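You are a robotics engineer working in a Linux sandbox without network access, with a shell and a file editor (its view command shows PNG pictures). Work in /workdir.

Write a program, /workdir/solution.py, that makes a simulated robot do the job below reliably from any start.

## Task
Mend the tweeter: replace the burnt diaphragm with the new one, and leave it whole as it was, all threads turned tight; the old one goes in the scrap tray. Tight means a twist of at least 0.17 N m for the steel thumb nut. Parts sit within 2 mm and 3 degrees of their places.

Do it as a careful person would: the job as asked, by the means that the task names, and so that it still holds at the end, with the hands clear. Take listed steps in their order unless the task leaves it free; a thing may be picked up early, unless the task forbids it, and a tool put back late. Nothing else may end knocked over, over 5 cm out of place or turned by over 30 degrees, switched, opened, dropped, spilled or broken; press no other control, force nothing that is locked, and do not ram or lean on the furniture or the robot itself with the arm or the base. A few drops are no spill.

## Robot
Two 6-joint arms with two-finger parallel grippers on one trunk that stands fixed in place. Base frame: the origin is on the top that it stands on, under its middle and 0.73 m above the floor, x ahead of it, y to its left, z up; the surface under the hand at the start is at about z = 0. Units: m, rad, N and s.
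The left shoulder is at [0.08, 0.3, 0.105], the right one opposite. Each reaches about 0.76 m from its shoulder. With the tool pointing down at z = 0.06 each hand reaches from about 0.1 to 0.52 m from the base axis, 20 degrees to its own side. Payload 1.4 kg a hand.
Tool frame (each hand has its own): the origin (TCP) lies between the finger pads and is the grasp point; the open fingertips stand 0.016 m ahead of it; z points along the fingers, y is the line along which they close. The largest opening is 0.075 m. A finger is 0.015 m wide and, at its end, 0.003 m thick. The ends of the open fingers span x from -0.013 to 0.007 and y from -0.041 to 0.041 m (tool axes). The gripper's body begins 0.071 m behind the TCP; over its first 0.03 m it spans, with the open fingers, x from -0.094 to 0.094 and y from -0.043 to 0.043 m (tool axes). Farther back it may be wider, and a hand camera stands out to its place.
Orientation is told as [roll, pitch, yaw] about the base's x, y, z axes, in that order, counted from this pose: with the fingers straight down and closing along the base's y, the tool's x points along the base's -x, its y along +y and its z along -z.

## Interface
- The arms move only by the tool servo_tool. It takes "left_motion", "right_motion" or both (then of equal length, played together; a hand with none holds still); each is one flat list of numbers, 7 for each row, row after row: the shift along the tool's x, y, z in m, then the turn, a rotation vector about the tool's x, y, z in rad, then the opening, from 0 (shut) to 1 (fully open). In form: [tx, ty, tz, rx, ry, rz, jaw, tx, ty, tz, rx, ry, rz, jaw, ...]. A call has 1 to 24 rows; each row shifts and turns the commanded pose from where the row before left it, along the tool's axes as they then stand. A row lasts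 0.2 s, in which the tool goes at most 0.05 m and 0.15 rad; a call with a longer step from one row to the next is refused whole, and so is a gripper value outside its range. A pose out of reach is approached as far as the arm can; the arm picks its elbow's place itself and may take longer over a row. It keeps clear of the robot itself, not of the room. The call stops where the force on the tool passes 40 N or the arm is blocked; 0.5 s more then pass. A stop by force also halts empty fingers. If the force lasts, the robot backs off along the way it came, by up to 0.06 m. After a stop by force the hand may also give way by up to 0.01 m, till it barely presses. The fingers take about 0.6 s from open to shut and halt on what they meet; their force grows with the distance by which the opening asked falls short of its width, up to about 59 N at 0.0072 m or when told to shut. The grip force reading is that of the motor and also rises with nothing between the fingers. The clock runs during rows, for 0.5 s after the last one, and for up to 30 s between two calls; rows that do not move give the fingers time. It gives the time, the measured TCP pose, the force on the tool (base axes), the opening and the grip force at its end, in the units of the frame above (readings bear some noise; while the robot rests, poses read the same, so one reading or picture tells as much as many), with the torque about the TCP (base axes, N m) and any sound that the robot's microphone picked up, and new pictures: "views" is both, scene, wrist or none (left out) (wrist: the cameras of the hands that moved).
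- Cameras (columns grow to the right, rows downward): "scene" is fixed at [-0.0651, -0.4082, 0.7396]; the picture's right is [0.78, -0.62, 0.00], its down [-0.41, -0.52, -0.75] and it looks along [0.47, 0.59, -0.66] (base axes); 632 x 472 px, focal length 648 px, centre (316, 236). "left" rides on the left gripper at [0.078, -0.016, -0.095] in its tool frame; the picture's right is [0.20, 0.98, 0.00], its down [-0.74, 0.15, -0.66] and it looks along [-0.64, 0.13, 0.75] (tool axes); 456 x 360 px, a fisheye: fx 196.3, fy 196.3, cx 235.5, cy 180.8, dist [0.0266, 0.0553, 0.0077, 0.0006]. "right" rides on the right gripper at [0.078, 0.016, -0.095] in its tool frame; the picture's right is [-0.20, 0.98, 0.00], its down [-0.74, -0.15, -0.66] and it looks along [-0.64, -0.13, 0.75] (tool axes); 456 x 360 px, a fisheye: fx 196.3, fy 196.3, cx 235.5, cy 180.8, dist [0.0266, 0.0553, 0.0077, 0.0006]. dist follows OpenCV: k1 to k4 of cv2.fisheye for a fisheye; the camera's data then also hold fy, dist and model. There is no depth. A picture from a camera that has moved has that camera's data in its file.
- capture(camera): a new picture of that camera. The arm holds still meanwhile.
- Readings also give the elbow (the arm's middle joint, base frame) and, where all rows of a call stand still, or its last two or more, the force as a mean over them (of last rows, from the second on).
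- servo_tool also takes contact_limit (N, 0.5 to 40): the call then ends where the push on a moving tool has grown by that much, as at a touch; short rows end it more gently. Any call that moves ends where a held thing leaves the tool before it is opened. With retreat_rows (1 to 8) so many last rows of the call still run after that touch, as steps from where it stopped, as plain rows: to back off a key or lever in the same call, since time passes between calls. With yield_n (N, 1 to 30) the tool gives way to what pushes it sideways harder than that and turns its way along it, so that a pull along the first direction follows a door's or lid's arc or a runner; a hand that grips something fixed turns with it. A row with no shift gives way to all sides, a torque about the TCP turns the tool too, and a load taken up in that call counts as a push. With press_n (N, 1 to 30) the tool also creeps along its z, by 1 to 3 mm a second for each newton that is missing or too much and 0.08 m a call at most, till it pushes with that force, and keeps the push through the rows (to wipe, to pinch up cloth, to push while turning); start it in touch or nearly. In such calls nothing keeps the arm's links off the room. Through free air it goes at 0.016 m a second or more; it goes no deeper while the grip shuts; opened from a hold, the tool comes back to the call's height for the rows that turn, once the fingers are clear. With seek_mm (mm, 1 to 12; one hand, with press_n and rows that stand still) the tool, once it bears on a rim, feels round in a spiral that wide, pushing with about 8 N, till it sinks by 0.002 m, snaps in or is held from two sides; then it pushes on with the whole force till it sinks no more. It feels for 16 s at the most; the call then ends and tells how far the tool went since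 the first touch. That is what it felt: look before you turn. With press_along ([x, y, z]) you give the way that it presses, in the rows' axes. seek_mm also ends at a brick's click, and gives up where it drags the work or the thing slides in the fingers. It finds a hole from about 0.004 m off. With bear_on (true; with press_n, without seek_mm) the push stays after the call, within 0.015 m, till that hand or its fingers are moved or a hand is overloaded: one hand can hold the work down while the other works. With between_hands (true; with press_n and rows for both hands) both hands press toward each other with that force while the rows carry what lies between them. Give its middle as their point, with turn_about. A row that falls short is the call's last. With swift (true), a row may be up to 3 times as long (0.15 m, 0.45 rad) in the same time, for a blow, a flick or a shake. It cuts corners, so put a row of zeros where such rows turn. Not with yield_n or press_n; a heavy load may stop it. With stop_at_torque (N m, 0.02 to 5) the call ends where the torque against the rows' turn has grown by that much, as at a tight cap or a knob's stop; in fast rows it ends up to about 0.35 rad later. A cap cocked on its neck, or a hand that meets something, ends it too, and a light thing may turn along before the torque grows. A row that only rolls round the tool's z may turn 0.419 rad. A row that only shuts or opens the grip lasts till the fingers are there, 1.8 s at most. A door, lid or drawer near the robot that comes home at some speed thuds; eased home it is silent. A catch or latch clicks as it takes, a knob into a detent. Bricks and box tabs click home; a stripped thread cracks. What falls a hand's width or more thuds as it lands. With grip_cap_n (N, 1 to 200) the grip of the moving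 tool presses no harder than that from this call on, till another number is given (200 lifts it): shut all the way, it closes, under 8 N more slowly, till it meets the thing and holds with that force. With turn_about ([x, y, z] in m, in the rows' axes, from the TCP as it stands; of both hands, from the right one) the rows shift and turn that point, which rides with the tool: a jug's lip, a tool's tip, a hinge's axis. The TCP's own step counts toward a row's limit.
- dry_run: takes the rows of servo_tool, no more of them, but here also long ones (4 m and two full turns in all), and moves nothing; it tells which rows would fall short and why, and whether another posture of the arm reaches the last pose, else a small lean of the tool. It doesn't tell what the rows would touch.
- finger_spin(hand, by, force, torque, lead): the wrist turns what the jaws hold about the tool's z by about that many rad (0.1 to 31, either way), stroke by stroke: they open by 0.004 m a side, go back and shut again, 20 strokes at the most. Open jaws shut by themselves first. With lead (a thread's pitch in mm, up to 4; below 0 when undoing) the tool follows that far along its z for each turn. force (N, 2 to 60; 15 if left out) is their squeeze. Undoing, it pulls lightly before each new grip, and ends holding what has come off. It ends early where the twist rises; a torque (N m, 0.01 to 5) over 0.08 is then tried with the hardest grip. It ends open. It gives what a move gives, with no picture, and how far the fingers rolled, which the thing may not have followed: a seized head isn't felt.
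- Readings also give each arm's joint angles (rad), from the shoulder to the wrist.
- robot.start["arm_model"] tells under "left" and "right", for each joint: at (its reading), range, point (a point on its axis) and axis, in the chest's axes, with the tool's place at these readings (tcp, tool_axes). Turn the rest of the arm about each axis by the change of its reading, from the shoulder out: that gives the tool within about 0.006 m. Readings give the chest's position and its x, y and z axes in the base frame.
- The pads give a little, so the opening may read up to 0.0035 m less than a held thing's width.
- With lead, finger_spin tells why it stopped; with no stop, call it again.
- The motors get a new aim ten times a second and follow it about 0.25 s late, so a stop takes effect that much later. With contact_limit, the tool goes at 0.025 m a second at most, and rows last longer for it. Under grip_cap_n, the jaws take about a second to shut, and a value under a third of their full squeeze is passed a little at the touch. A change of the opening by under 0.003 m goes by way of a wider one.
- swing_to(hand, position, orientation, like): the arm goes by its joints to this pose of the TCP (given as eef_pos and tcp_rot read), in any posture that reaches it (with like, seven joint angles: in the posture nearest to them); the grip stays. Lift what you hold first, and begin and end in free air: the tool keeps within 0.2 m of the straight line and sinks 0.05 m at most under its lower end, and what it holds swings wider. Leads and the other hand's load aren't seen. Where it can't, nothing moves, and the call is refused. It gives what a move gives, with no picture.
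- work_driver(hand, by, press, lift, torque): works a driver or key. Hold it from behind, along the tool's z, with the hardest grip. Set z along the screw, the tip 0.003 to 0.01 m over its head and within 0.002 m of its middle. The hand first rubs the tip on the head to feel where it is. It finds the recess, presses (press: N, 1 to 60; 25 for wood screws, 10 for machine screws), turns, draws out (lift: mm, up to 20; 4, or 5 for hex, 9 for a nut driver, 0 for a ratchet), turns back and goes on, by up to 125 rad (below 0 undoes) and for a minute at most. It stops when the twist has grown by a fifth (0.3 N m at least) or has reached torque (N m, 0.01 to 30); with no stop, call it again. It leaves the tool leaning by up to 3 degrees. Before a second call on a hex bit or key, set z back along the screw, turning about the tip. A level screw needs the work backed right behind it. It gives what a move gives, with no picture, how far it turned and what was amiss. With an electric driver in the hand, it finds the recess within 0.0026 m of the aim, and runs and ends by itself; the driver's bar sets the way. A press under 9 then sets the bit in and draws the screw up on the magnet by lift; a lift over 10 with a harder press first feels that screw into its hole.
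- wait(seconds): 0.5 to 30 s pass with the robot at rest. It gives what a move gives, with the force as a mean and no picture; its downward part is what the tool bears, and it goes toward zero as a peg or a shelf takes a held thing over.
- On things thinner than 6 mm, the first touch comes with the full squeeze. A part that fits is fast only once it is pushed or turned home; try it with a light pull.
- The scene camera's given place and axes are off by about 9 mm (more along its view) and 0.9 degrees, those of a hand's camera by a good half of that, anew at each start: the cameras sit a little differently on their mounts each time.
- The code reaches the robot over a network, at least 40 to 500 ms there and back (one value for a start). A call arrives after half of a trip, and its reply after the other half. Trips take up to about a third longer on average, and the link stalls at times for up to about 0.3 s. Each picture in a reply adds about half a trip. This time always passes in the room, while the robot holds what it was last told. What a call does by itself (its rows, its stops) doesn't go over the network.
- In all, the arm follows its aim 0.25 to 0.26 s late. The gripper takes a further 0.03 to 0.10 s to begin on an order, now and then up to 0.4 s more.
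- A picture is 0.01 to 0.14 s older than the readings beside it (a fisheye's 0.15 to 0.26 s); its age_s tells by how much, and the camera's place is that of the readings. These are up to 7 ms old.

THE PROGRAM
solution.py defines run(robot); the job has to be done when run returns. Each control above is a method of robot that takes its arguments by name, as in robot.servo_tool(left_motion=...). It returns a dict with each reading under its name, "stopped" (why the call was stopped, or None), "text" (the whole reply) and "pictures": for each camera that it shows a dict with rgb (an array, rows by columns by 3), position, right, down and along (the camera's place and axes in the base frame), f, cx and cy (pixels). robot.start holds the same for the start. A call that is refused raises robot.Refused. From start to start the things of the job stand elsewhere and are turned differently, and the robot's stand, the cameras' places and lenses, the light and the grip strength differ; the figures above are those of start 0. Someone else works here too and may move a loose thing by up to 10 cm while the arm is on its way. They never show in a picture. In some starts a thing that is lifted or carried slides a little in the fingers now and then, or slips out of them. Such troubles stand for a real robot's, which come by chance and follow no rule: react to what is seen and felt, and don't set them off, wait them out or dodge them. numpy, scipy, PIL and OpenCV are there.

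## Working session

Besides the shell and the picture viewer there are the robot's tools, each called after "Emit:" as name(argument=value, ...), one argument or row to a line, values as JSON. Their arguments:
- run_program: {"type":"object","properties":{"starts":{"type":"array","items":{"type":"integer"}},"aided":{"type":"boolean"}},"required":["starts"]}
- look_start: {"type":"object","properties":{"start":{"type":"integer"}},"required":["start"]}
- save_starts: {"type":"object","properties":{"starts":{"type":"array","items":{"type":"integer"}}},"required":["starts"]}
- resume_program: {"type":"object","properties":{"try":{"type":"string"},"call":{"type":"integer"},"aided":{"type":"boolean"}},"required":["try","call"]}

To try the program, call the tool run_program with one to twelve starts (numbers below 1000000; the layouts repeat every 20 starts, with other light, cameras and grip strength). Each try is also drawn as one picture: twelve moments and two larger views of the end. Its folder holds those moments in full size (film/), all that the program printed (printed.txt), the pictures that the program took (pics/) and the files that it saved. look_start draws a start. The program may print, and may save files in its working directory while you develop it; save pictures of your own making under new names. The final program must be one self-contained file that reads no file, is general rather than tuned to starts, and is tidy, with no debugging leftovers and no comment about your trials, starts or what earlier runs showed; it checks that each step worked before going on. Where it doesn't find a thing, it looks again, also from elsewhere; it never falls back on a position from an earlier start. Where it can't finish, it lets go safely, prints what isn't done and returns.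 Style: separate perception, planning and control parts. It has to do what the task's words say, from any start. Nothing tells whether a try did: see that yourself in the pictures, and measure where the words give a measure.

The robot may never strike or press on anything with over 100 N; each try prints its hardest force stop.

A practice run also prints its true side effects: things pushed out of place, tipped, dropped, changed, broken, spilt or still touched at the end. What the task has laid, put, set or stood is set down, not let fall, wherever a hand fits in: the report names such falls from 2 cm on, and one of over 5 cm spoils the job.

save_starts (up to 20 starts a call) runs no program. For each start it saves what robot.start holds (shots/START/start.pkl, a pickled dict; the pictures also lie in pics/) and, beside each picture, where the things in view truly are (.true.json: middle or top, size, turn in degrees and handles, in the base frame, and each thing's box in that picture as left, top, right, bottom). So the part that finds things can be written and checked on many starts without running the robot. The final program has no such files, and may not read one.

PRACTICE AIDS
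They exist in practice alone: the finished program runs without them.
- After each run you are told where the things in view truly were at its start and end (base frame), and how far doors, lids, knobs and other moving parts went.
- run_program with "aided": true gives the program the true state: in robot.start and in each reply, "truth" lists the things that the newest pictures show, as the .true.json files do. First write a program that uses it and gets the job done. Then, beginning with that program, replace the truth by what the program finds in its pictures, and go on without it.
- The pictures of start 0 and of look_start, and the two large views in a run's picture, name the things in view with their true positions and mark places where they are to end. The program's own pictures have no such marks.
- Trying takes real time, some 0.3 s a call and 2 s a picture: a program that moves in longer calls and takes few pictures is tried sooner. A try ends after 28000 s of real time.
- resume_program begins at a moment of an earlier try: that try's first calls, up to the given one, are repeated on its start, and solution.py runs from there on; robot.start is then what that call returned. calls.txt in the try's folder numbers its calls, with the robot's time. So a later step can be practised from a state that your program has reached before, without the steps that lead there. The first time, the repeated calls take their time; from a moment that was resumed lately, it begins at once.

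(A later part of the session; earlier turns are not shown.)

```bash
cd /workdir && cat src/c_*.py
```

```text
# ---------------------------------------------------------------------------------------------
# Perception
# ---------------------------------------------------------------------------------------------

class View:
    """A picture of the hand's camera, with the camera's place in the tool and in the world."""

    def __init__(self, picture, opening, mount):
        self.rgb = picture["rgb"].astype(np.float32)
        self.focal, self.lens = picture["f"], picture["dist"]
        self.centre = np.array([picture["cx"], picture["cy"]])
        self.read = camera_pose(picture)
        self.pose, self.mount = self.read, mount
        self.opening, self.hand = opening, fingers(opening) + [PALM]
        red, green, blue = np.moveaxis(self.rgb, 2, 0)
        self.grey = (red + green + blue) / 3
        tint = (blue - red) / (blue + red + 10)
        self.board = tint / (np.median(tint[tint > 0.1]) if (tint > 0.1).any() else 0.2)
        # For each colour: an image for placing edges, and one that is near 1 on that colour.
        self.cues = {"dark": (red - blue, 1 - self.board),
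                     "red": (red - green, (red - green) / (red + green + 10) / 0.38),
                     "yellow": (green - blue, (green - blue) / (green + blue + 10) / 0.55)}

    @property
    def eye(self):
        return self.pose[:3, 3]

    @property
    def tool(self):
        return self.pose @ inverse(self.mount)

    def bend(self, angle):
        return angle * np.polyval(np.r_[self.lens[::-1], 1], angle * angle)

    def pixels(self, points):
        """Pixels of points that are told in the camera's frame."""
        radius = np.hypot(points[..., 0], points[..., 1]) + 1e-12
        scale = self.focal * self.bend(np.arctan2(radius, points[..., 2])) / radius
        return points[..., :2] * scale[..., None] + self.centre

    def project(self, points):
        return self.pixels(carry(inverse(self.pose), points))

    def rays(self, pixels):
        offset = (pixels - self.centre) / self.focal
        radius = norm(offset, -1)[..., None] + 1e-12
        table = np.linspace(0, 1.5, 3000)
        angle = np.interp(radius, self.bend(table), table)
        return np.concatenate([offset * np.sin(angle) / radius, np.cos(angle)], -1)

    def sample(self, image, pixels):
        return ndimage.map_coordinates(image, [pixels[..., 1], pixels[..., 0]], order=1,
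                                       mode="nearest")

    def clear(self, pixels):
        """Which pixels lie in the picture and do not show the hand."""
        size = np.array(self.grey.shape[::-1])
        inside = (pixels > 3).all(-1) & (pixels < size - 4).all(-1)
        inside &= norm(pixels - self.centre, -1) < size[0] / 2
        rays = self.rays(pixels) @ self.mount[:3, :3].T
        return inside & ~np.any([part.crossed(self.mount[:3, 3], rays) for part in self.hand], 0)

    def plan(self, plane, half, cell):
        """A grid on a plane, as points in the world and as pixels."""
        x, y = (np.arange(-round(size / cell), round(size / cell) + 1) * cell for size in half)
        x, y = np.meshgrid(x, y, indexing="ij")
        points = carry(plane, np.stack([x, y, np.zeros_like(x)], -1))
        return points, self.project(points)

    def edges(self, rim, cue, window):
        """Seeks the edge of a colour across a rim: which rows show it, where, and the normals."""
        pixels = self.project(rim[:, :3])
        along = self.project(rim[:, :3] + 1e-4 * rim[:, 6:]) - pixels
        outward = self.project(rim[:, :3] + 1e-4 * rim[:, 3:6]) - pixels
        normals = np.c_[along[:, 1], -along[:, 0]] / (norm(along, 1)[:, None] + 1e-12)
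        normals *= np.sign((normals * outward).sum(1))[:, None]
        steps = np.arange(-window - 3, window + 3.01, 0.5)
        lines = pixels[:, None] + normals[:, None] * steps[:, None]
        fall = -2 * ndimage.gaussian_filter1d(self.sample(cue[0], lines), 1.6, axis=1, order=1)
        share = self.sample(cue[1], lines)
        score = np.where((np.roll(share, 5, 1) > 0.6) & (np.roll(share, -5, 1) < 0.5), fall, 0)
        rows, best = np.arange(len(rim)), score[:, 6:-6].argmax(1) + 6
        before, peak, after = (fall[rows, best + step] for step in (-1, 0, 1))
        fine = np.clip(0.5 * (before - after) / (before - 2 * peak + after - 1e-9), -1, 1)
        found = pixels + normals * (steps[best] + 0.5 * fine - 0.13)[:, None]
        shown = (score[rows, best] > 3) & (peak >= before) & (peak >= after)
        shown &= self.clear(pixels) & self.clear(found)
        return shown, found[shown], normals[shown]

    def outline(self, thing, others, length=np.inf):
        """The rim points of a thing that form its outline here and that no other thing hides."""
        rim = placed(thing.pose, thing.kind.outline)
        beside = rim[:, :3] + 0.0004 * rim[:, 3:6]
        free = self.clear(self.project(beside))
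        free &= ~thing.crossed(self.eye, beside, solids=thing.kind.coloured)
        for other in others:
            free &= ~other.crossed(self.eye, beside, length)
        return thing.kind.outline[free]


def camera_pose(picture):
    return frame(picture["position"], np.c_[picture["right"], picture["down"], picture["along"]])


def robust_step(residuals, state, prior, information, noise, window):
    """One robust Gauss-Newton step. Gives the new state and its information."""
    first = residuals(state)
    slopes = np.array([residuals(state + 1e-6 * unit) - first for unit in np.eye(len(state))]).T
    slopes, start = slopes * 1e6, state
    for tolerance in np.array([3, 3, 1, 1, 1, 1]) * max(window / 5, 0.4):
        error = first + slopes @ (state - start)
        weights = 1 / noise ** 2 / (1 + (error / (tolerance * np.where(noise < 0.5, 2.5, 1))) ** 2)
        total = information + slopes.T @ (slopes * weights[:, None])
        state = state - np.linalg.solve(
            total, information @ (state - prior) + slopes.T @ (weights * error))
    return state, total


def find_fingertips(view):
    """The fingertips that stand out against the board: points in the tool, and their pixels."""
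    points, pixels = [], []
    to_camera = inverse(view.mount)
    lengths, widths = np.arange(-32, 22, 0.25), np.arange(-26, 26, 0.25)
    for side in (1, -1):
        tip = (FINGERTIP + (0, view.opening / 2, 0)) * (1, side, 1)
        expected = view.pixels(carry(to_camera, tip))
        ahead = expected - view.pixels(carry(to_camera, tip + (0, side * 0.001, -0.015)))
        ahead /= norm(ahead)
        across = np.array([-ahead[1], ahead[0]])
        patch = expected + lengths[:, None, None] * ahead + widths[:, None] * across
        labels = ndimage.label(view.sample(view.board, patch) < 0.5)[0]
        if not labels[0].any():
            continue
        finger = labels == np.bincount(labels[0][labels[0] > 0]).argmax()
        end, width = np.flatnonzero(finger.any(1))[-1], finger.sum(1) * 0.25
        if not (50 <= end <= len(lengths) - 12 and 2.5 < width[end - 16] < 10
                and 6 < width[end - 48] < 17):
            continue
        warmth = view.sample(view.cues["dark"][0], patch)
        middle = int(np.flatnonzero(finger[end - 8]).mean())
        beyond = warmth[end + 8:end + 12, max(middle - 8, 0):middle + 8]
        level = (np.median(beyond) + np.median(warmth[end - 48][finger[end - 48]])) / 2
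        labels = ndimage.label(warmth > level)[0]
        finger = labels == labels[end - 16, int(np.flatnonzero(finger[end - 16]).mean())]
        end = np.flatnonzero(finger.any(1))[-1]
        if 12 < end <= len(lengths) - 4:
            middle = np.nonzero(finger[end - 12:end - 5])[1].mean()
            points.append(tip)
            pixels.append(expected + lengths[end] * ahead + (widths[0] + 0.25 * middle) * across)
    return np.reshape(points, (-1, 3)), np.reshape(pixels, (-1, 2))


class Calibration:
    """Tells where the tool truly is. A Kalman filter learns the arm's errors from the pictures.

    The world is tied to the board as it is first seen. The state holds the joints' offsets, their
    sag, the base's shift and tilt, the camera's mounting, the tweeter's place, and the joints'
    play, which is new in every picture.
    """

    OFFSETS, SAG, SHIFT, TILT = slice(0, 6), slice(6, 9), slice(9, 12), slice(12, 14)
    MOUNT, TWEETER, PLAY = slice(14, 20), slice(20, 22), slice(22, 28)
    SPREAD = np.r_[0.06, 0.02, 0.02, 0.06, 0.04, 0.04, 0.01, 0.02, 0.02, 0.03, 0.03, 0.015,
                   0.01, 0.02, [0.006] * 3, [0.01] * 3, 0.02, 0.02, [0.0015] * 3, [0.002] * 3]

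    def __init__(self, start):
        self.linkage = Linkage(start, "left")
        self.told_mount = inverse(self.linkage.tool) @ camera_pose(start["pictures"]["left"])
        self.reset()

    def reset(self):
        self.state = np.zeros(len(self.SPREAD))
        self.state[self.SAG] = 0.015, 0.04, 0.01
        self.covariance = np.diag(self.SPREAD ** 2)

    def levers(self, joints):
        tool, points, axes = self.linkage.chain(joints)
        moments = np.cross(UP, (points[5] + tool[:3, 3]) / 2 - points[1:4])
        return (moments * axes[1:4]).sum(1) - (0.4, 0.27, 0.04)

    def twist(self, state, levers):
        return state[self.OFFSETS] + state[self.PLAY] + np.r_[0, state[self.SAG] * levers, 0, 0]

    def base(self, state):
        return frame(state[self.SHIFT], turn(np.r_[state[self.TILT], 0]))

    def mount(self, state=None):
        return nudged(self.told_mount, (self.state if state is None else state)[self.MOUNT])

    def tool(self, joints, state=None, levers=None):
        """The true pose of the tool at these joint readings."""
        state = self.state if state is None else state
        levers = self.levers(joints) if levers is None else levers
        return self.base(state) @ self.linkage.chain(joints + self.twist(state, levers))[0]

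    def joints(self, target, near):
        """The readings that bring the tool to a pose or near it, and their room to the limits."""
        target, joints = inverse(self.base(self.state)) @ target, near
        for _ in range(2):
            twist = self.twist(self.state, self.levers(joints))
            low = self.linkage.limits[:, 0] + np.maximum(twist, 0) + 0.03
            high = self.linkage.limits[:, 1] + np.minimum(twist, 0) - 0.03
            true, miss = self.linkage.solve(target, joints + twist, low, high)
            joints = true - twist
        return joints, np.minimum(true - low, high - true).min() - miss

    def forget(self, part):
        self.covariance[part], self.covariance[:, part] = 0, 0
        self.covariance[part, part] = np.diag(self.SPREAD[part] ** 2)

    def absorb(self, view, near, board, tweeter, others, windows, tips=False, cue=None):
        """Learns from a picture and gives it its true pose. Tells the share of edges that agree.

        `tweeter` lists the magnet and what is fixed on it, `others` the things that hide edges.
        """
        joints = self.linkage.solve(view.read @ inverse(self.told_mount), near)[0]
        levers = self.levers(joints)
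        self.forget(self.PLAY)
        self.state = np.r_[self.state[:self.PLAY.start], np.zeros(6)]
        self.covariance[self.TWEETER, self.TWEETER] += np.eye(2) * 0.00005 ** 2
        prior, state, information = self.state, self.state, np.linalg.inv(self.covariance)
        tip_points, tip_pixels = find_fingertips(view) if tips else (np.zeros((0, 3)), 0)
        edge = placed(board, BOARD_RIM) * np.r_[1, 1, 1, -1, -1, -1, 1, 1, 1]

        def camera(x):
            return self.tool(joints, x, levers) @ self.mount(x)

        def residuals(x):
            points = rim[:, :3] + np.outer(rides, np.r_[(x - prior)[self.TWEETER], 0])
            across = ((view.pixels(carry(inverse(camera(x)), points)) - found) * normals).sum(1)
            at_tips = view.pixels(carry(inverse(self.mount(x)), tip_points)) - tip_pixels
            return np.r_[across, at_tips.ravel()]

        for window in windows:
            view.pose, view.mount = camera(state), self.mount(state)
            free = view.clear(view.project(edge[:, :3]))
            for thing in tweeter + others:
                free &= ~thing.crossed(view.eye, edge[:, :3])
            rim = np.vstack([edge[free]] + [
                placed(thing.pose, view.outline(thing, [t for t in tweeter + others if t != thing]))
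                for thing in tweeter])
            sought = rides = np.arange(len(rim)) >= free.sum()
            moved = rim.copy()
            moved[rides, :2] += (state - prior)[self.TWEETER]
            shown, found, normals = view.edges(moved, cue or view.cues["dark"], window)
            rim, rides = rim[shown], rides[shown]
            noise = np.r_[np.full(len(rim), 0.6), np.full(2 * len(tip_points), 0.4)]
            state, total = robust_step(residuals, state, prior, information, noise, window)
        self.state, self.covariance = state, np.linalg.inv(total)
        view.pose, view.mount = camera(state), self.mount(state)
        error = np.abs(residuals(state))
        agree = error[:len(rim)] < 1
        view.board_support = (agree & ~rides).sum(), (~sought).sum()
        view.tweeter_support = (agree & rides).sum(), sought.sum()
        view.tips_seen = (error[len(rim):].reshape(-1, 2).max(1, initial=0) < 1.5).sum()
        return (state - prior)[self.TWEETER]


def board_cue(view):
    """A cue whose only edge is the outer one of the largest blue patch."""
    blue = ndimage.binary_opening(ndimage.gaussian_filter(view.board, 1) > 0.5, iterations=2)
    labels = ndimage.label(blue)[0]
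    if not labels.any():
        return None
    patch = ndimage.binary_fill_holes(labels == np.bincount(labels[labels > 0]).argmax())
    return -50.0 * patch, 1.0 - patch


def find_board(view, cue):
    """A rough pose of the board, from its patch as it lies on the table."""
    points, pixels = view.plan(upright(*view.eye[:2], BOARD_TOP), (0.75, 0.75), 0.008)
    patch = points[(view.sample(cue[1], pixels) < 0.5) & view.clear(pixels)]
    if len(patch) < 1000:
        return None
    centre, size, angle = cv2.minAreaRect(patch[:, :2].astype(np.float32))
    yaw = np.radians(angle) + (np.pi / 2 if size[0] > size[1] else 0)
    return upright(*centre, BOARD_TOP, wrap(yaw, np.pi))


def disc(radius, cell, inner=-1.0):
    steps = np.arange(-int(radius / cell), int(radius / cell) + 1) * cell
    distance = np.hypot(steps[:, None], steps)
    return ((distance <= radius) & (distance > inner)).astype(np.float32)


def colour_patches(view, kind, board, others, height=None):
    """Places on or beside the board where a patch of the thing's colour and size lies."""
    cell, height = 0.003, kind.height / 2 if height is None else height
    points, pixels = view.plan(shifted(board, UP * height), BOARD_HALF + 0.06, cell)
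    seen = view.clear(pixels)
    for other in others:
        seen &= ~other.crossed(view.eye, points)
    if kind.colour == "dark":
        below = view.eye + (points - view.eye) * (1 + height / (view.eye[2] - points[0, 0, 2]))
        seen &= (np.abs(carry(inverse(board), below)[..., :2]) < BOARD_HALF - 0.004).all(-1)
    colour = view.sample(view.cues[kind.colour][1], pixels) > 0.65
    for name in ("red", "yellow") if kind.colour == "dark" else ():
        colour &= view.sample(view.cues[name][1], pixels) < 0.6

    def share(mask, kernel):
        return cv2.filter2D(mask.astype(np.float32), -1, kernel / kernel.sum())

    inner, outer = disc(kind.radius, cell), disc(kind.radius * 1.9, cell, kind.radius * 1.4)
    bare = view.sample(view.board, pixels) > 0.5
    score = share(colour & seen, inner) - share(bare & seen, inner) - share(colour & seen, outer)
    peaks = (score == ndimage.maximum_filter(score, int(kind.radius / cell) * 2)) & (score > 0.3)
    return points[peaks][np.argsort(-score[peaks])][:6] - UP * height


def ring_samples(image, radius, cell, count):
    """For each cell of a grid, the values on a circle round it, with the circle's last."""
    shifts = [radius / cell * heading(angle) for angle in np.arange(count) * 2 * np.pi / count]
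    return np.stack([cv2.warpAffine(image, np.float32([[1, 0, -x], [0, 1, -y]]), image.shape[::-1],
                                    borderMode=cv2.BORDER_REPLICATE) for x, y, _ in shifts], -1)


def ring_contrast(image, radius, cell, count):
    return (ring_samples(image, radius + 0.0009, cell, count)
            - ring_samples(image, radius - 0.0009, cell, count))


def nut_response(shade, cell):
    """High in the middle of an even disc of the nut's size that has a dark bore."""
    core = cv2.GaussianBlur(shade, (0, 0), 0.0009 / cell)
    around = np.sort(ring_samples(core, 0.0052, cell, 12), -1)
    bore = np.clip(around[..., 1] - core, 0, 0.35)
    bore += 0.3 * np.clip(ring_contrast(shade, 0.0025, cell, 12), -0.1, 0.5).mean(-1)
    rim = np.minimum(np.abs(ring_contrast(shade, 0.0123, cell, 24)), 0.3).mean(-1)
    inner = np.minimum(np.abs(ring_contrast(shade, 0.008, cell, 24)), 0.3).mean(-1)
    return bore + 1.5 * (rim - inner)


def hole_response(shade, cell):
    """High in the middle of a stud hole in an even surface, whatever shows through the hole."""
    edge = np.minimum(np.abs(ring_contrast(shade, 0.0028, cell, 16)), 0.35).mean(-1)
    outside = np.minimum(np.abs(ring_contrast(shade, 0.0055, cell, 16)), 0.35).mean(-1)
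    return 2 * (edge - outside)


def find_mark(view, plane, reach, response):
    """The best answer to a filter on a plane, within reach of its origin: pixel and score."""
    cell = 0.0004 if reach < 0.02 else 0.0007
    points, pixels = view.plan(plane, (reach + 0.014,) * 2, cell)
    score = response(np.log(view.sample(view.grey, pixels) + 8).astype(np.float32), cell)
    score = cv2.GaussianBlur(score, (0, 0), 0.8)
    allowed = (norm(points - plane[:3, 3], -1) < reach) & view.clear(pixels)
    row, column = np.unravel_index(np.where(allowed, score, -9).argmax(), score.shape)
    if not allowed[row, column]:
        return None, 0.0
    near = np.s_[row - 2:row + 3, column - 2:column + 3]
    weights = np.maximum(score[near] - 0.9 * score[row, column], 0)[..., None] + 1e-12
    return (pixels[near] * weights).sum((0, 1)) / weights.sum(), score[row, column]


def find_marks(view, thing, reach):
    """A nut's bore or the cover's holes on the camera's side: points of the thing and pixels."""
    points, response, least = [], None, 0.0
    if thing.kind is NUT:
        points, response, least = [UP * NUT.height], nut_response, 0.42
    elif thing.kind is COVER and not (thing.carrier and thing.foot[2] < BOARD_TOP + 0.05):
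        toward = carry(inverse(thing.pose), view.eye)[:2]
        points = [place + UP * COVER_TOP for place in STUD_PLACES
                  if place[:2] @ toward > -0.3 * norm(place) * norm(toward)]
        response, least = hole_response, 0.35
    marks = []
    for point in points:
        pixel, score = find_mark(view, thing.pose @ frame(point), reach, response)
        if score > least:
            marks.append((point, pixel))
    return marks


def fit(view, thing, spread, others, windows, marks=(), axes=np.eye(3), pivot=0.0):
    """The thing's pose that fits its outline and marks best, and the share that bears it out.

    `spread` tells how far it may have shifted along and turned about `axes`; it turns about the
    point that lies `pivot` above its foot.
    """
    state, information = np.zeros(6), np.diag(1 / np.square(spread))
    mark_points = np.reshape([point for point, _ in marks], (-1, 3))
    mark_pixels = np.reshape([pixel for _, pixel in marks], (-1, 2))
    middle = thing.pose @ frame(UP * pivot)

    def pose(x):
        return nudged(middle, np.r_[axes @ x[:3], axes @ x[3:]]) @ frame(-UP * pivot)

    def residuals(x):
        across = ((view.project(carry(pose(x), rim[:, :3])) - found) * normals).sum(1)
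        return np.r_[across, (view.project(carry(pose(x), mark_points)) - mark_pixels).ravel()]

    for window in windows:
        outline = view.outline(Thing(thing.kind, pose(state)), others)
        outline = outline[:0] if thing.kind is NUT else outline
        shown, found, normals = view.edges(placed(pose(state), outline),
                                           view.cues[thing.kind.colour], window)
        rim = outline[shown]
        noise = np.r_[np.full(len(rim), 0.6), np.full(2 * len(marks), 0.3)]
        state = robust_step(residuals, state, np.zeros(6), information, noise, window)[0]
    error = np.abs(residuals(state))
    agree, matched = (error[:len(rim)] < 1).sum(), (error[len(rim):].reshape(-1, 2) < 1).all(1).sum()
    view.fit_support = agree, len(outline), matched, len(marks)
    if thing.kind is NUT:
        return pose(state), float(matched)
    return pose(state), (agree + 6 * matched) / max(len(outline), 24)


class Scene:
    """What is known of the board and the things on it, kept up to date from the pictures."""

    def __init__(self, calibration):
        self.calibration = calibration
        self.board = self.magnet = None
        self.things = []
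        self.stud_turns = []

    def add(self, kind, pose, carrier=None):
        self.things.append(Thing(kind, pose, carrier))
        return self.things[-1]

    def seat(self, kind, stud=0):
        """The place of a part in the tweeter."""
        if kind is NUT:
            return self.magnet.pose @ frame(STUD_PLACES[stud] + UP * (PLATE_TOP + COVER_TOP))
        return self.magnet.pose @ frame(UP * (CAP_SEAT if kind is CAP else PLATE_TOP))

    def besides(self, thing):
        return [other for other in [self.magnet] + self.things if other is not thing]

    def observe(self, view, joints, windows=(8, 4, 2.5, 2), tips=False):
        """Gives a picture its true pose, from the edges of the board and the tweeter."""
        fixed = [self.magnet] + [thing for thing in self.things
                                 if thing.kind is COVER and thing.carrier is self.magnet]
        loose = [thing for thing in self.things if thing not in fixed]
        shift = self.calibration.absorb(view, joints, self.board, fixed, loose, windows, tips)
        self.magnet.put(shifted(self.magnet.pose, np.r_[shift, 0]))

    def find_board(self, view, joints):
        """Ties the world to the board. Tells whether the picture shows it."""
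        calibration, cue = self.calibration, board_cue(view)
        view.pose = told = calibration.tool(joints) @ calibration.mount()
        board = find_board(view, cue) if cue else None
        if board is None:
            return False
        calibration.absorb(view, joints, board, [], [], (50, 30, 16, 8), cue=cue)
        board = told @ inverse(view.pose) @ board
        board = upright(*board[:2, 3], BOARD_TOP, yaw_of(board))
        calibration.reset()
        calibration.absorb(view, joints, board, [], [], (50, 30, 16, 8), cue=cue)
        calibration.absorb(view, joints, board, [], [], (4, 2.5, 2))
        if not borne_out(view.board_support):
            calibration.reset()
            return False
        self.board = board
        return True

    def find_tweeter(self, view, joints):
        """Looks for the closed tweeter. Tells whether the picture shows it."""
        for place in colour_patches(view, MAGNET, self.board, [], 0.04):
            pose = upright(*place[:2], BOARD_TOP, yaw_of(self.board))
            body, cover = Thing(MAGNET, pose), Thing(COVER, shifted(pose, UP * PLATE_TOP))
            before = self.calibration.state, self.calibration.covariance.copy()
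            shift = self.calibration.absorb(view, joints, self.board, [body, cover], [],
                                            (22, 14, 8, 4, 2.5, 2))
            if borne_out(view.tweeter_support):
                self.magnet = Thing(MAGNET, shifted(pose, np.r_[shift, 0]))
                return True
            self.calibration.state, self.calibration.covariance = before
        return False

    def find_studs(self, view):
        """Refines the tweeter's turn from the bores of the nuts that sit on it."""
        top = PLATE_TOP + COVER_TOP + NUT.height
        if not self.stud_turns:
            pixels = [find_mark(view, self.magnet.pose @ frame(UP * top), 0.055, nut_response)]
        else:
            pixels = [find_mark(view, self.magnet.pose @ frame(place + UP * top), 0.008,
                                nut_response) for place in STUD_PLACES]
        for pixel in [pixel for pixel, score in pixels if score > 0.5]:
            ray = view.pose[:3, :3] @ view.rays(pixel)
            place = view.eye + ray * (BOARD_TOP + top - view.eye[2]) / ray[2] - self.magnet.foot
            if abs(norm(place[:2]) - norm(STUD_PLACES[0])) < 0.003:
                known = yaw_of(self.magnet.pose)
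                turned = wrap(np.arctan2(place[1], place[0]) - known, STUD_ANGLES[1])
                self.stud_turns.append(known + turned)
        if self.stud_turns:
            self.magnet.put(upright(*self.magnet.foot, np.median(self.stud_turns)))

    def hiders(self, thing):
        """The things that would spoil this one's outline."""
        return [other for other in self.besides(thing) if thing.kind.colour == "dark"
                or other.points[:, 2].max() > thing.points[:, 2].max() + 0.001
                and other.kind is not MAGNET]

    def locate(self, view, thing, reach=0.008):
        """The pose of a thing that rests within reach of where it is thought to be, or None."""
        spread = np.r_[2 * reach, 2 * reach, 0.0002, 0.002, 0.002, 0.3]
        windows = [window for window in (30, 16) if window < 1600 * reach] + [10, 5, 2.5, 2]
        others, guesses = self.hiders(thing), [thing]
        if thing.kind is TRAY:
            guesses = [Thing(TRAY, thing.pose @ upright(0, 0, 0, turned))
                       for turned in np.arange(4) * np.pi / 4]
        elif thing.kind is COVER:
            guesses = [Thing(COVER, fit(view, thing, spread, others, windows)[0], thing.carrier)]
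            windows = windows[-3:]
        pose, support = max((fit(view, guess, spread, others, windows, find_marks(view, guess, reach))
                             for guess in guesses), key=lambda result: result[1])
        return pose if support >= 0.55 else None

    def search(self, view, kind, ignoring=None):
        """The pose of a thing of this kind that stands on the board and is not yet known."""
        known = self.besides(ignoring)
        for place in colour_patches(view, kind, self.board, known):
            guess = Thing(kind, upright(*place[:2], BOARD_TOP))
            pose = self.locate(view, guess, 0.015)
            if pose is not None and all(apart(pose[:3, 3], other.foot) > 0.02 for other in known):
                return pose
        return None

    def in_hand(self, view, thing, tool):
        """The pose of a held thing, which may have slid or swung between the pads, or None."""
        spread = np.r_[0.001, 0.0005, 0.003, 0.01, 0.05, 0.02]
        axes = turn(UP * hand_yaw(tool))
        pose, support = fit(view, thing, spread, self.hiders(thing), (10, 5, 2.5, 2),
                            find_marks(view, thing, 0.008), axes, thing.kind.grip[0] + 0.005)
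        return pose if support >= 0.5 else None


def borne_out(support):
    agree, sought = support
    return agree >= max(20, 0.5 * sought)
```

```bash
cd /workdir && cat src/d_*.py src/e_*.py
```

```text
# ---------------------------------------------------------------------------------------------
# Planning
# ---------------------------------------------------------------------------------------------

def grip_pose(kind, pose, yaw, lean):
    """The tool's pose for holding a thing that has the given pose; `yaw` counts in the world."""
    tips, depth = kind.grip
    hand = hand_pose((0, 0, 0), yaw - yaw_of(pose), lean) @ frame((0.002, 0, -depth))
    return pose @ shifted(hand, UP * (tips - carry(hand, FINGERTIP * (1, 0, 1))[2]))


def loose_opening(kind):
    """The opening with which the fingers come and go."""
    return min(kind.width + 0.012, MAX_OPENING)


class Planner:
    """Chooses grips, resting places, lookouts and ways."""

    def __init__(self, scene):
        self.scene, self.calibration = scene, scene.calibration
        self.linkage = scene.calibration.linkage

    def room(self, hand):
        """How far the joints are from their limits at this pose."""
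        start = self.linkage.home.copy()
        start[0] = self.linkage.bearing(hand[:3, 3])
        return self.calibration.joints(hand, start)[1]

    def yaw(self, hand):
        """The hand's heading, counted so that it runs on evenly over the wrist's range."""
        bearing = self.linkage.bearing(hand[:3, 3])
        return bearing + wrap(hand_yaw(hand) - bearing)

    def obstacles(self, ignoring):
        """Points on the things, on the arm's own stand, and on a fence behind the board."""
        stand = [circle(0.065, z, self.linkage.points[0][:2])[:, :3] for z in (0.05, 0.1, 0.15)]
        fence = [(BOARD_HALF[0] + 0.02 + 0.6 * z, y, z) for z in np.arange(0, 0.25, 0.03)
                 for y in np.arange(-BOARD_HALF[1], BOARD_HALF[1], 0.03)]
        things = [thing.points for thing in self.scene.besides(ignoring)]
        return np.vstack(stand + things + [carry(self.scene.board, fence)])

    def best(self, hands, costs, opening, ignoring):
        """Of several tool poses, the one with the most room for hand and joints at the least cost."""
        points, solids = self.obstacles(ignoring), fingers(opening) + [PALM, CAMERA]
        scores = []
        for hand, cost in zip(hands, costs):
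            higher = points[points[:, 2] > carry(hand, FINGERTIP * (1, 0, 1))[2] - 0.001]
            clearance = min(solid.distance(carry(inverse(hand), higher)).min() for solid in solids)
            swing = abs(self.yaw(hand) - self.linkage.bearing(hand[:3, 3]))
            scores.append(100 * min(clearance, 0.012) - 0.1 * swing - cost)
        best, best_score = None, -np.inf
        for index in np.argsort(scores)[::-1]:
            if scores[index] < best_score:
                break
            room = min(self.room(hands[index]), self.room(shifted(hands[index], UP * 0.03)))
            score = scores[index] + 2 * min(room - 0.15, 0)
            if room > 0 and score > best_score:
                best, best_score = hands[index], score
        if best is None:
            raise Trouble("its place is out of reach")
        return best

    def yaws(self, pose):
        """Headings of the hand, in steps that include those of the studs."""
        first, step = yaw_of(self.scene.magnet.pose), np.pi / 12
        first += step * np.round((self.linkage.bearing(pose[:3, 3]) - first) / step)
        return first + step * np.arange(-7, 8)

    def grip(self, thing):
        """The tool's pose for taking a thing. The cover is taken so that two holes show."""
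        kind, hands, costs = thing.kind, [], []
        for rank, lean in enumerate(kind.leans):
            for yaw in self.yaws(thing.pose):
                askew = abs(wrap(yaw - yaw_of(thing.pose), STUD_ANGLES[1])) if kind is COVER else 0
                hands.append(grip_pose(kind, thing.pose, yaw, lean))
                costs.append(0.2 * rank + askew)
        return self.best(hands, costs, loose_opening(kind), thing)

    def landing(self, thing, place, alike=False):
        """The pose in which a held thing comes to a place; if `alike`, turned by thirds only."""
        in_hand = hand_yaw(thing.carrier.pose) - yaw_of(thing.pose)
        yaws = yaw_of(place) + STUD_ANGLES if alike else self.yaws(place) - in_hand
        hands = [upright(*place[:3, 3], yaw) @ inverse(thing.local) for yaw in yaws]
        return self.best(hands, np.zeros(len(hands)), loose_opening(thing.kind), thing) @ thing.local

    def parking(self, thing):
        """A free place on the board, near the tweeter, where the hand can get at a thing."""
        scene, kind = self.scene, thing.kind
        x, y = (np.arange(-half, half, 0.01) for half in BOARD_HALF - kind.radius - 0.02)
        places = carry(scene.board, [(a, b, 0) for a in x for b in y])
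        stretch = apart(places, self.linkage.points[0])
        places = places[(stretch > 0.2) & (stretch < 0.42)]
        room = np.min([apart(places, other.foot) - other.kind.radius - kind.radius
                       - (0.015 if other.kind in (NEW, MAGNET) else 0)
                       for other in scene.besides(thing)], axis=0)
        cost = apart(places, scene.magnet.foot) + 10 * np.maximum(0.035 - room, 0)
        return upright(*places[cost.argmin()])

    def into_tray(self, thing, tray):
        """The tool's pose for laying a thing in the tray, leaning as little as the reach allows."""
        floor, hands, costs = shifted(tray.pose, UP * (TRAY_WALL + 0.0015)), [], []
        for lean in np.arange(0.15, 0.9, 0.1):
            for yaw in self.yaws(floor)[3:-3]:
                hands.append(grip_pose(thing.kind, floor, yaw, lean))
                costs.append(lean)
        return self.best(hands, costs, thing.kind.width + 0.012, thing)

    def route(self, start, goal, load):
        """Tool poses that lead up, across over everything, and down to the goal."""
        hanging = FINGER[:4]
        if load:
            hanging = np.vstack([hanging, carry(load.local, load.kind.points)])
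        others = [(thing.foot, thing.kind.radius + 0.09, thing.points[:, 2].max())
                  for thing in self.scene.besides(load)]
        turned = self.yaw(goal) - self.yaw(start)
        step = gap(nudged(goal, np.r_[0, 0, 0, 0, 0, -turned]), start)
        count = int(max(norm(step[:3]) / 0.03, (abs(turned) + norm(step[3:])) / 0.14)) + 1
        poses = [nudged(nudged(start, step * share), np.r_[0, 0, 0, 0, 0, turned * share])
                 for share in np.linspace(0, 1, count + 1)]
        lifts = []
        for pose in poses:
            level = max([BOARD_TOP + COVER.height] + [top for foot, reach, top in others
                                                      if apart(foot, pose[:3, 3]) < reach])
            lifts.append(max(level + 0.012 - carry(pose, hanging)[:, 2].min(), 0))
        lifts = ndimage.maximum_filter1d(lifts, 3)
        return [shifted(pose, UP * lift) for pose, lift in zip(poses, lifts)] + [goal]

    def stroke_range(self, nut):
        """The headings between which the hand can turn a nut."""
        ends = []
        for way in (-1, 1):
            yaw = self.linkage.bearing(nut.foot)
            while self.room(shifted(grip_pose(NUT, nut.pose, yaw + way * 0.05, NUT.leans[0]),
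                                    UP * 0.012)) > 0.03:
                yaw += way * 0.05
            ends.append(yaw)
        return ends

    def overviews(self):
        """Tool poses from which the camera sees the bench in front of the robot."""
        return [hand_pose((0.24, 0.2, 0.19), -0.4, 0.3), hand_pose((0.27, 0.08, 0.19), -0.7, 0.3),
                hand_pose((0.28, 0.26, 0.18), 0.2, 0.25), hand_pose((0.33, -0.02, 0.17), -0.9, 0.45)]

    def survey(self):
        """Tool poses round the tweeter, varied enough to teach the calibration."""
        stations = (((-0.02, 0.12, 0.135), 0.0), ((-0.02, 0.1, 0.13), 0.9), ((-0.04, 0.2, 0.12), 0.3),
                    ((-0.02, 0.04, 0.125), 0.7), ((-0.02, 0.03, 0.125), -0.7),
                    ((-0.02, 0.05, 0.125), -2.0), ((-0.06, 0.15, 0.085), -1.2))
        return [hand_pose(self.scene.magnet.foot + offset, yaw, 0.1) for offset, yaw in stations]

    def lookouts(self, place):
        """Tool poses for seeking a thing: first round the place where it was, then farther off."""
        bearing = self.linkage.bearing(place)
        near = [hand_pose(np.r_[place[:2], 0.14] - 0.02 * heading(bearing + turned),
                          bearing + turned, 0.25) for turned in (0, 1.3, -1.3)]
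        return [hand for hand in near if self.room(hand) > 0] + self.overviews()


# ---------------------------------------------------------------------------------------------
# Control
# ---------------------------------------------------------------------------------------------

class Arm:
    """Moves the left arm. All poses are true ones; the calibration turns them into readings."""

    def __init__(self, robot, calibration):
        self.robot, self.calibration, self.linkage = robot, calibration, calibration.linkage
        self.load = None
        self.note(robot.start)
        self.command, self.asked = self.read, MAX_OPENING

    def note(self, reply):
        axes = Rotation.from_euler("xyz", reply["left_tcp_rot"]).as_matrix() @ TOOL_DOWN
        self.read = frame(reply["left_eef_pos"], axes)
        told = np.array(reply["left_joint angles"])[self.linkage.used]
        self.joints = self.linkage.solve(self.read, told)[0]
        self.opening, self.grip_force = reply["left_opening"], reply["left_grip_force"]
        self.torque = reply["left_ft_torque"][2]
        self.refresh()

    def refresh(self):
        self.pose = self.calibration.tool(self.joints)

    @property
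    def aim(self):
        """Where the tool would be if it followed its command exactly."""
        return self.calibration.tool(self.linkage.solve(self.command, self.joints)[0])

    def holds(self, kind):
        return self.grip_force > 5 and abs(self.opening - kind.width) < 0.005

    def play(self, steps, **options):
        """Plays steps of a pose, or None to stand still, and an opening. Tells why it stopped."""
        limit = 0.44 if options.get("swift") else 0.149
        joints, command, rows = self.joints, self.command, []
        for pose, opening in steps:
            goal = command
            if pose is not None:
                joints, room = self.calibration.joints(pose, joints)
                if room < -0.008:
                    raise Trouble("the way leads out of the arm's reach")
                goal = self.linkage.chain(joints)[0]
            for following in between(command, goal, 0.049, limit):
                step, command = inverse(command) @ following, following
                rows.append(np.r_[step[:3, 3], turn_vector(step[:3, :3]), opening / MAX_OPENING])
        self.command, self.asked = command, steps[-1][1]
        for first in range(0, len(rows), 24):
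            reply = self.robot.servo_tool(left_motion=np.ravel(rows[first:first + 24]).tolist(),
                                          **options)
            self.note(reply)
            if reply["stopped"] or "out of reach" in reply["text"]:
                self.command = self.read
                return reply["stopped"] or "out of reach"
        return None

    def move(self, *poses, pace=0.03, opening=None):
        """Takes the command through poses; a new opening is taken up after the first of them."""
        steps, start, asked = [], self.aim, self.asked
        for pose in poses:
            steps += [(step, asked) for step in between(start, pose, pace, 0.14)]
            start, asked = pose, opening or asked
        stopped = self.play(steps + [(None, asked)])
        if self.load and not self.holds(self.load.kind):
            raise Trouble("it slipped from the fingers")
        if stopped:
            raise Trouble("the arm was stopped on its way")

    def approach(self, target, pace=0.01):
        """Moves the command by what the tool lacks to the target, which makes up for its sag."""
        self.move(nudged(self.aim, gap(target, self.pose)), pace=pace)

    def descend(self, target, heights):
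        """Lowers the tool in steps above a pose, always making up for most of what it is off.

        It never turns back on the way, so the joints' friction keeps its sense.
        """
        above = self.pose[2, 3] - target[2, 3]
        for height in heights:
            off = gap(shifted(target, UP * above), self.pose)
            off[2] = min(off[2] * 0.7, (above - height) / 2) / 0.7
            self.move(shifted(nudged(self.aim, 0.7 * off), UP * (height - above)), pace=0.006)
            above = height

    def settle(self, target, tolerance=0.001):
        """Brings the tool itself, not only its command, to the target."""
        for _ in range(3):
            error = gap(target, self.pose)
            if norm(error[:2]) < tolerance and abs(error[2]) < 0.0012 and norm(error[3:]) < 0.015:
                break
            self.approach(target)

    def set_fingers(self, opening):
        self.play([(None, opening)] * 2)

    def picture(self):
        picture = self.robot.capture(camera="left")["pictures"]["left"]
        return View(picture, self.opening, self.calibration.mount())

    def stow_other_arm(self):
        """Draws the idle right hand back and aside."""
        self.robot.servo_tool(right_motion=[0.03, -0.012, -0.008, 0, 0, 0, 1] * 4)
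```

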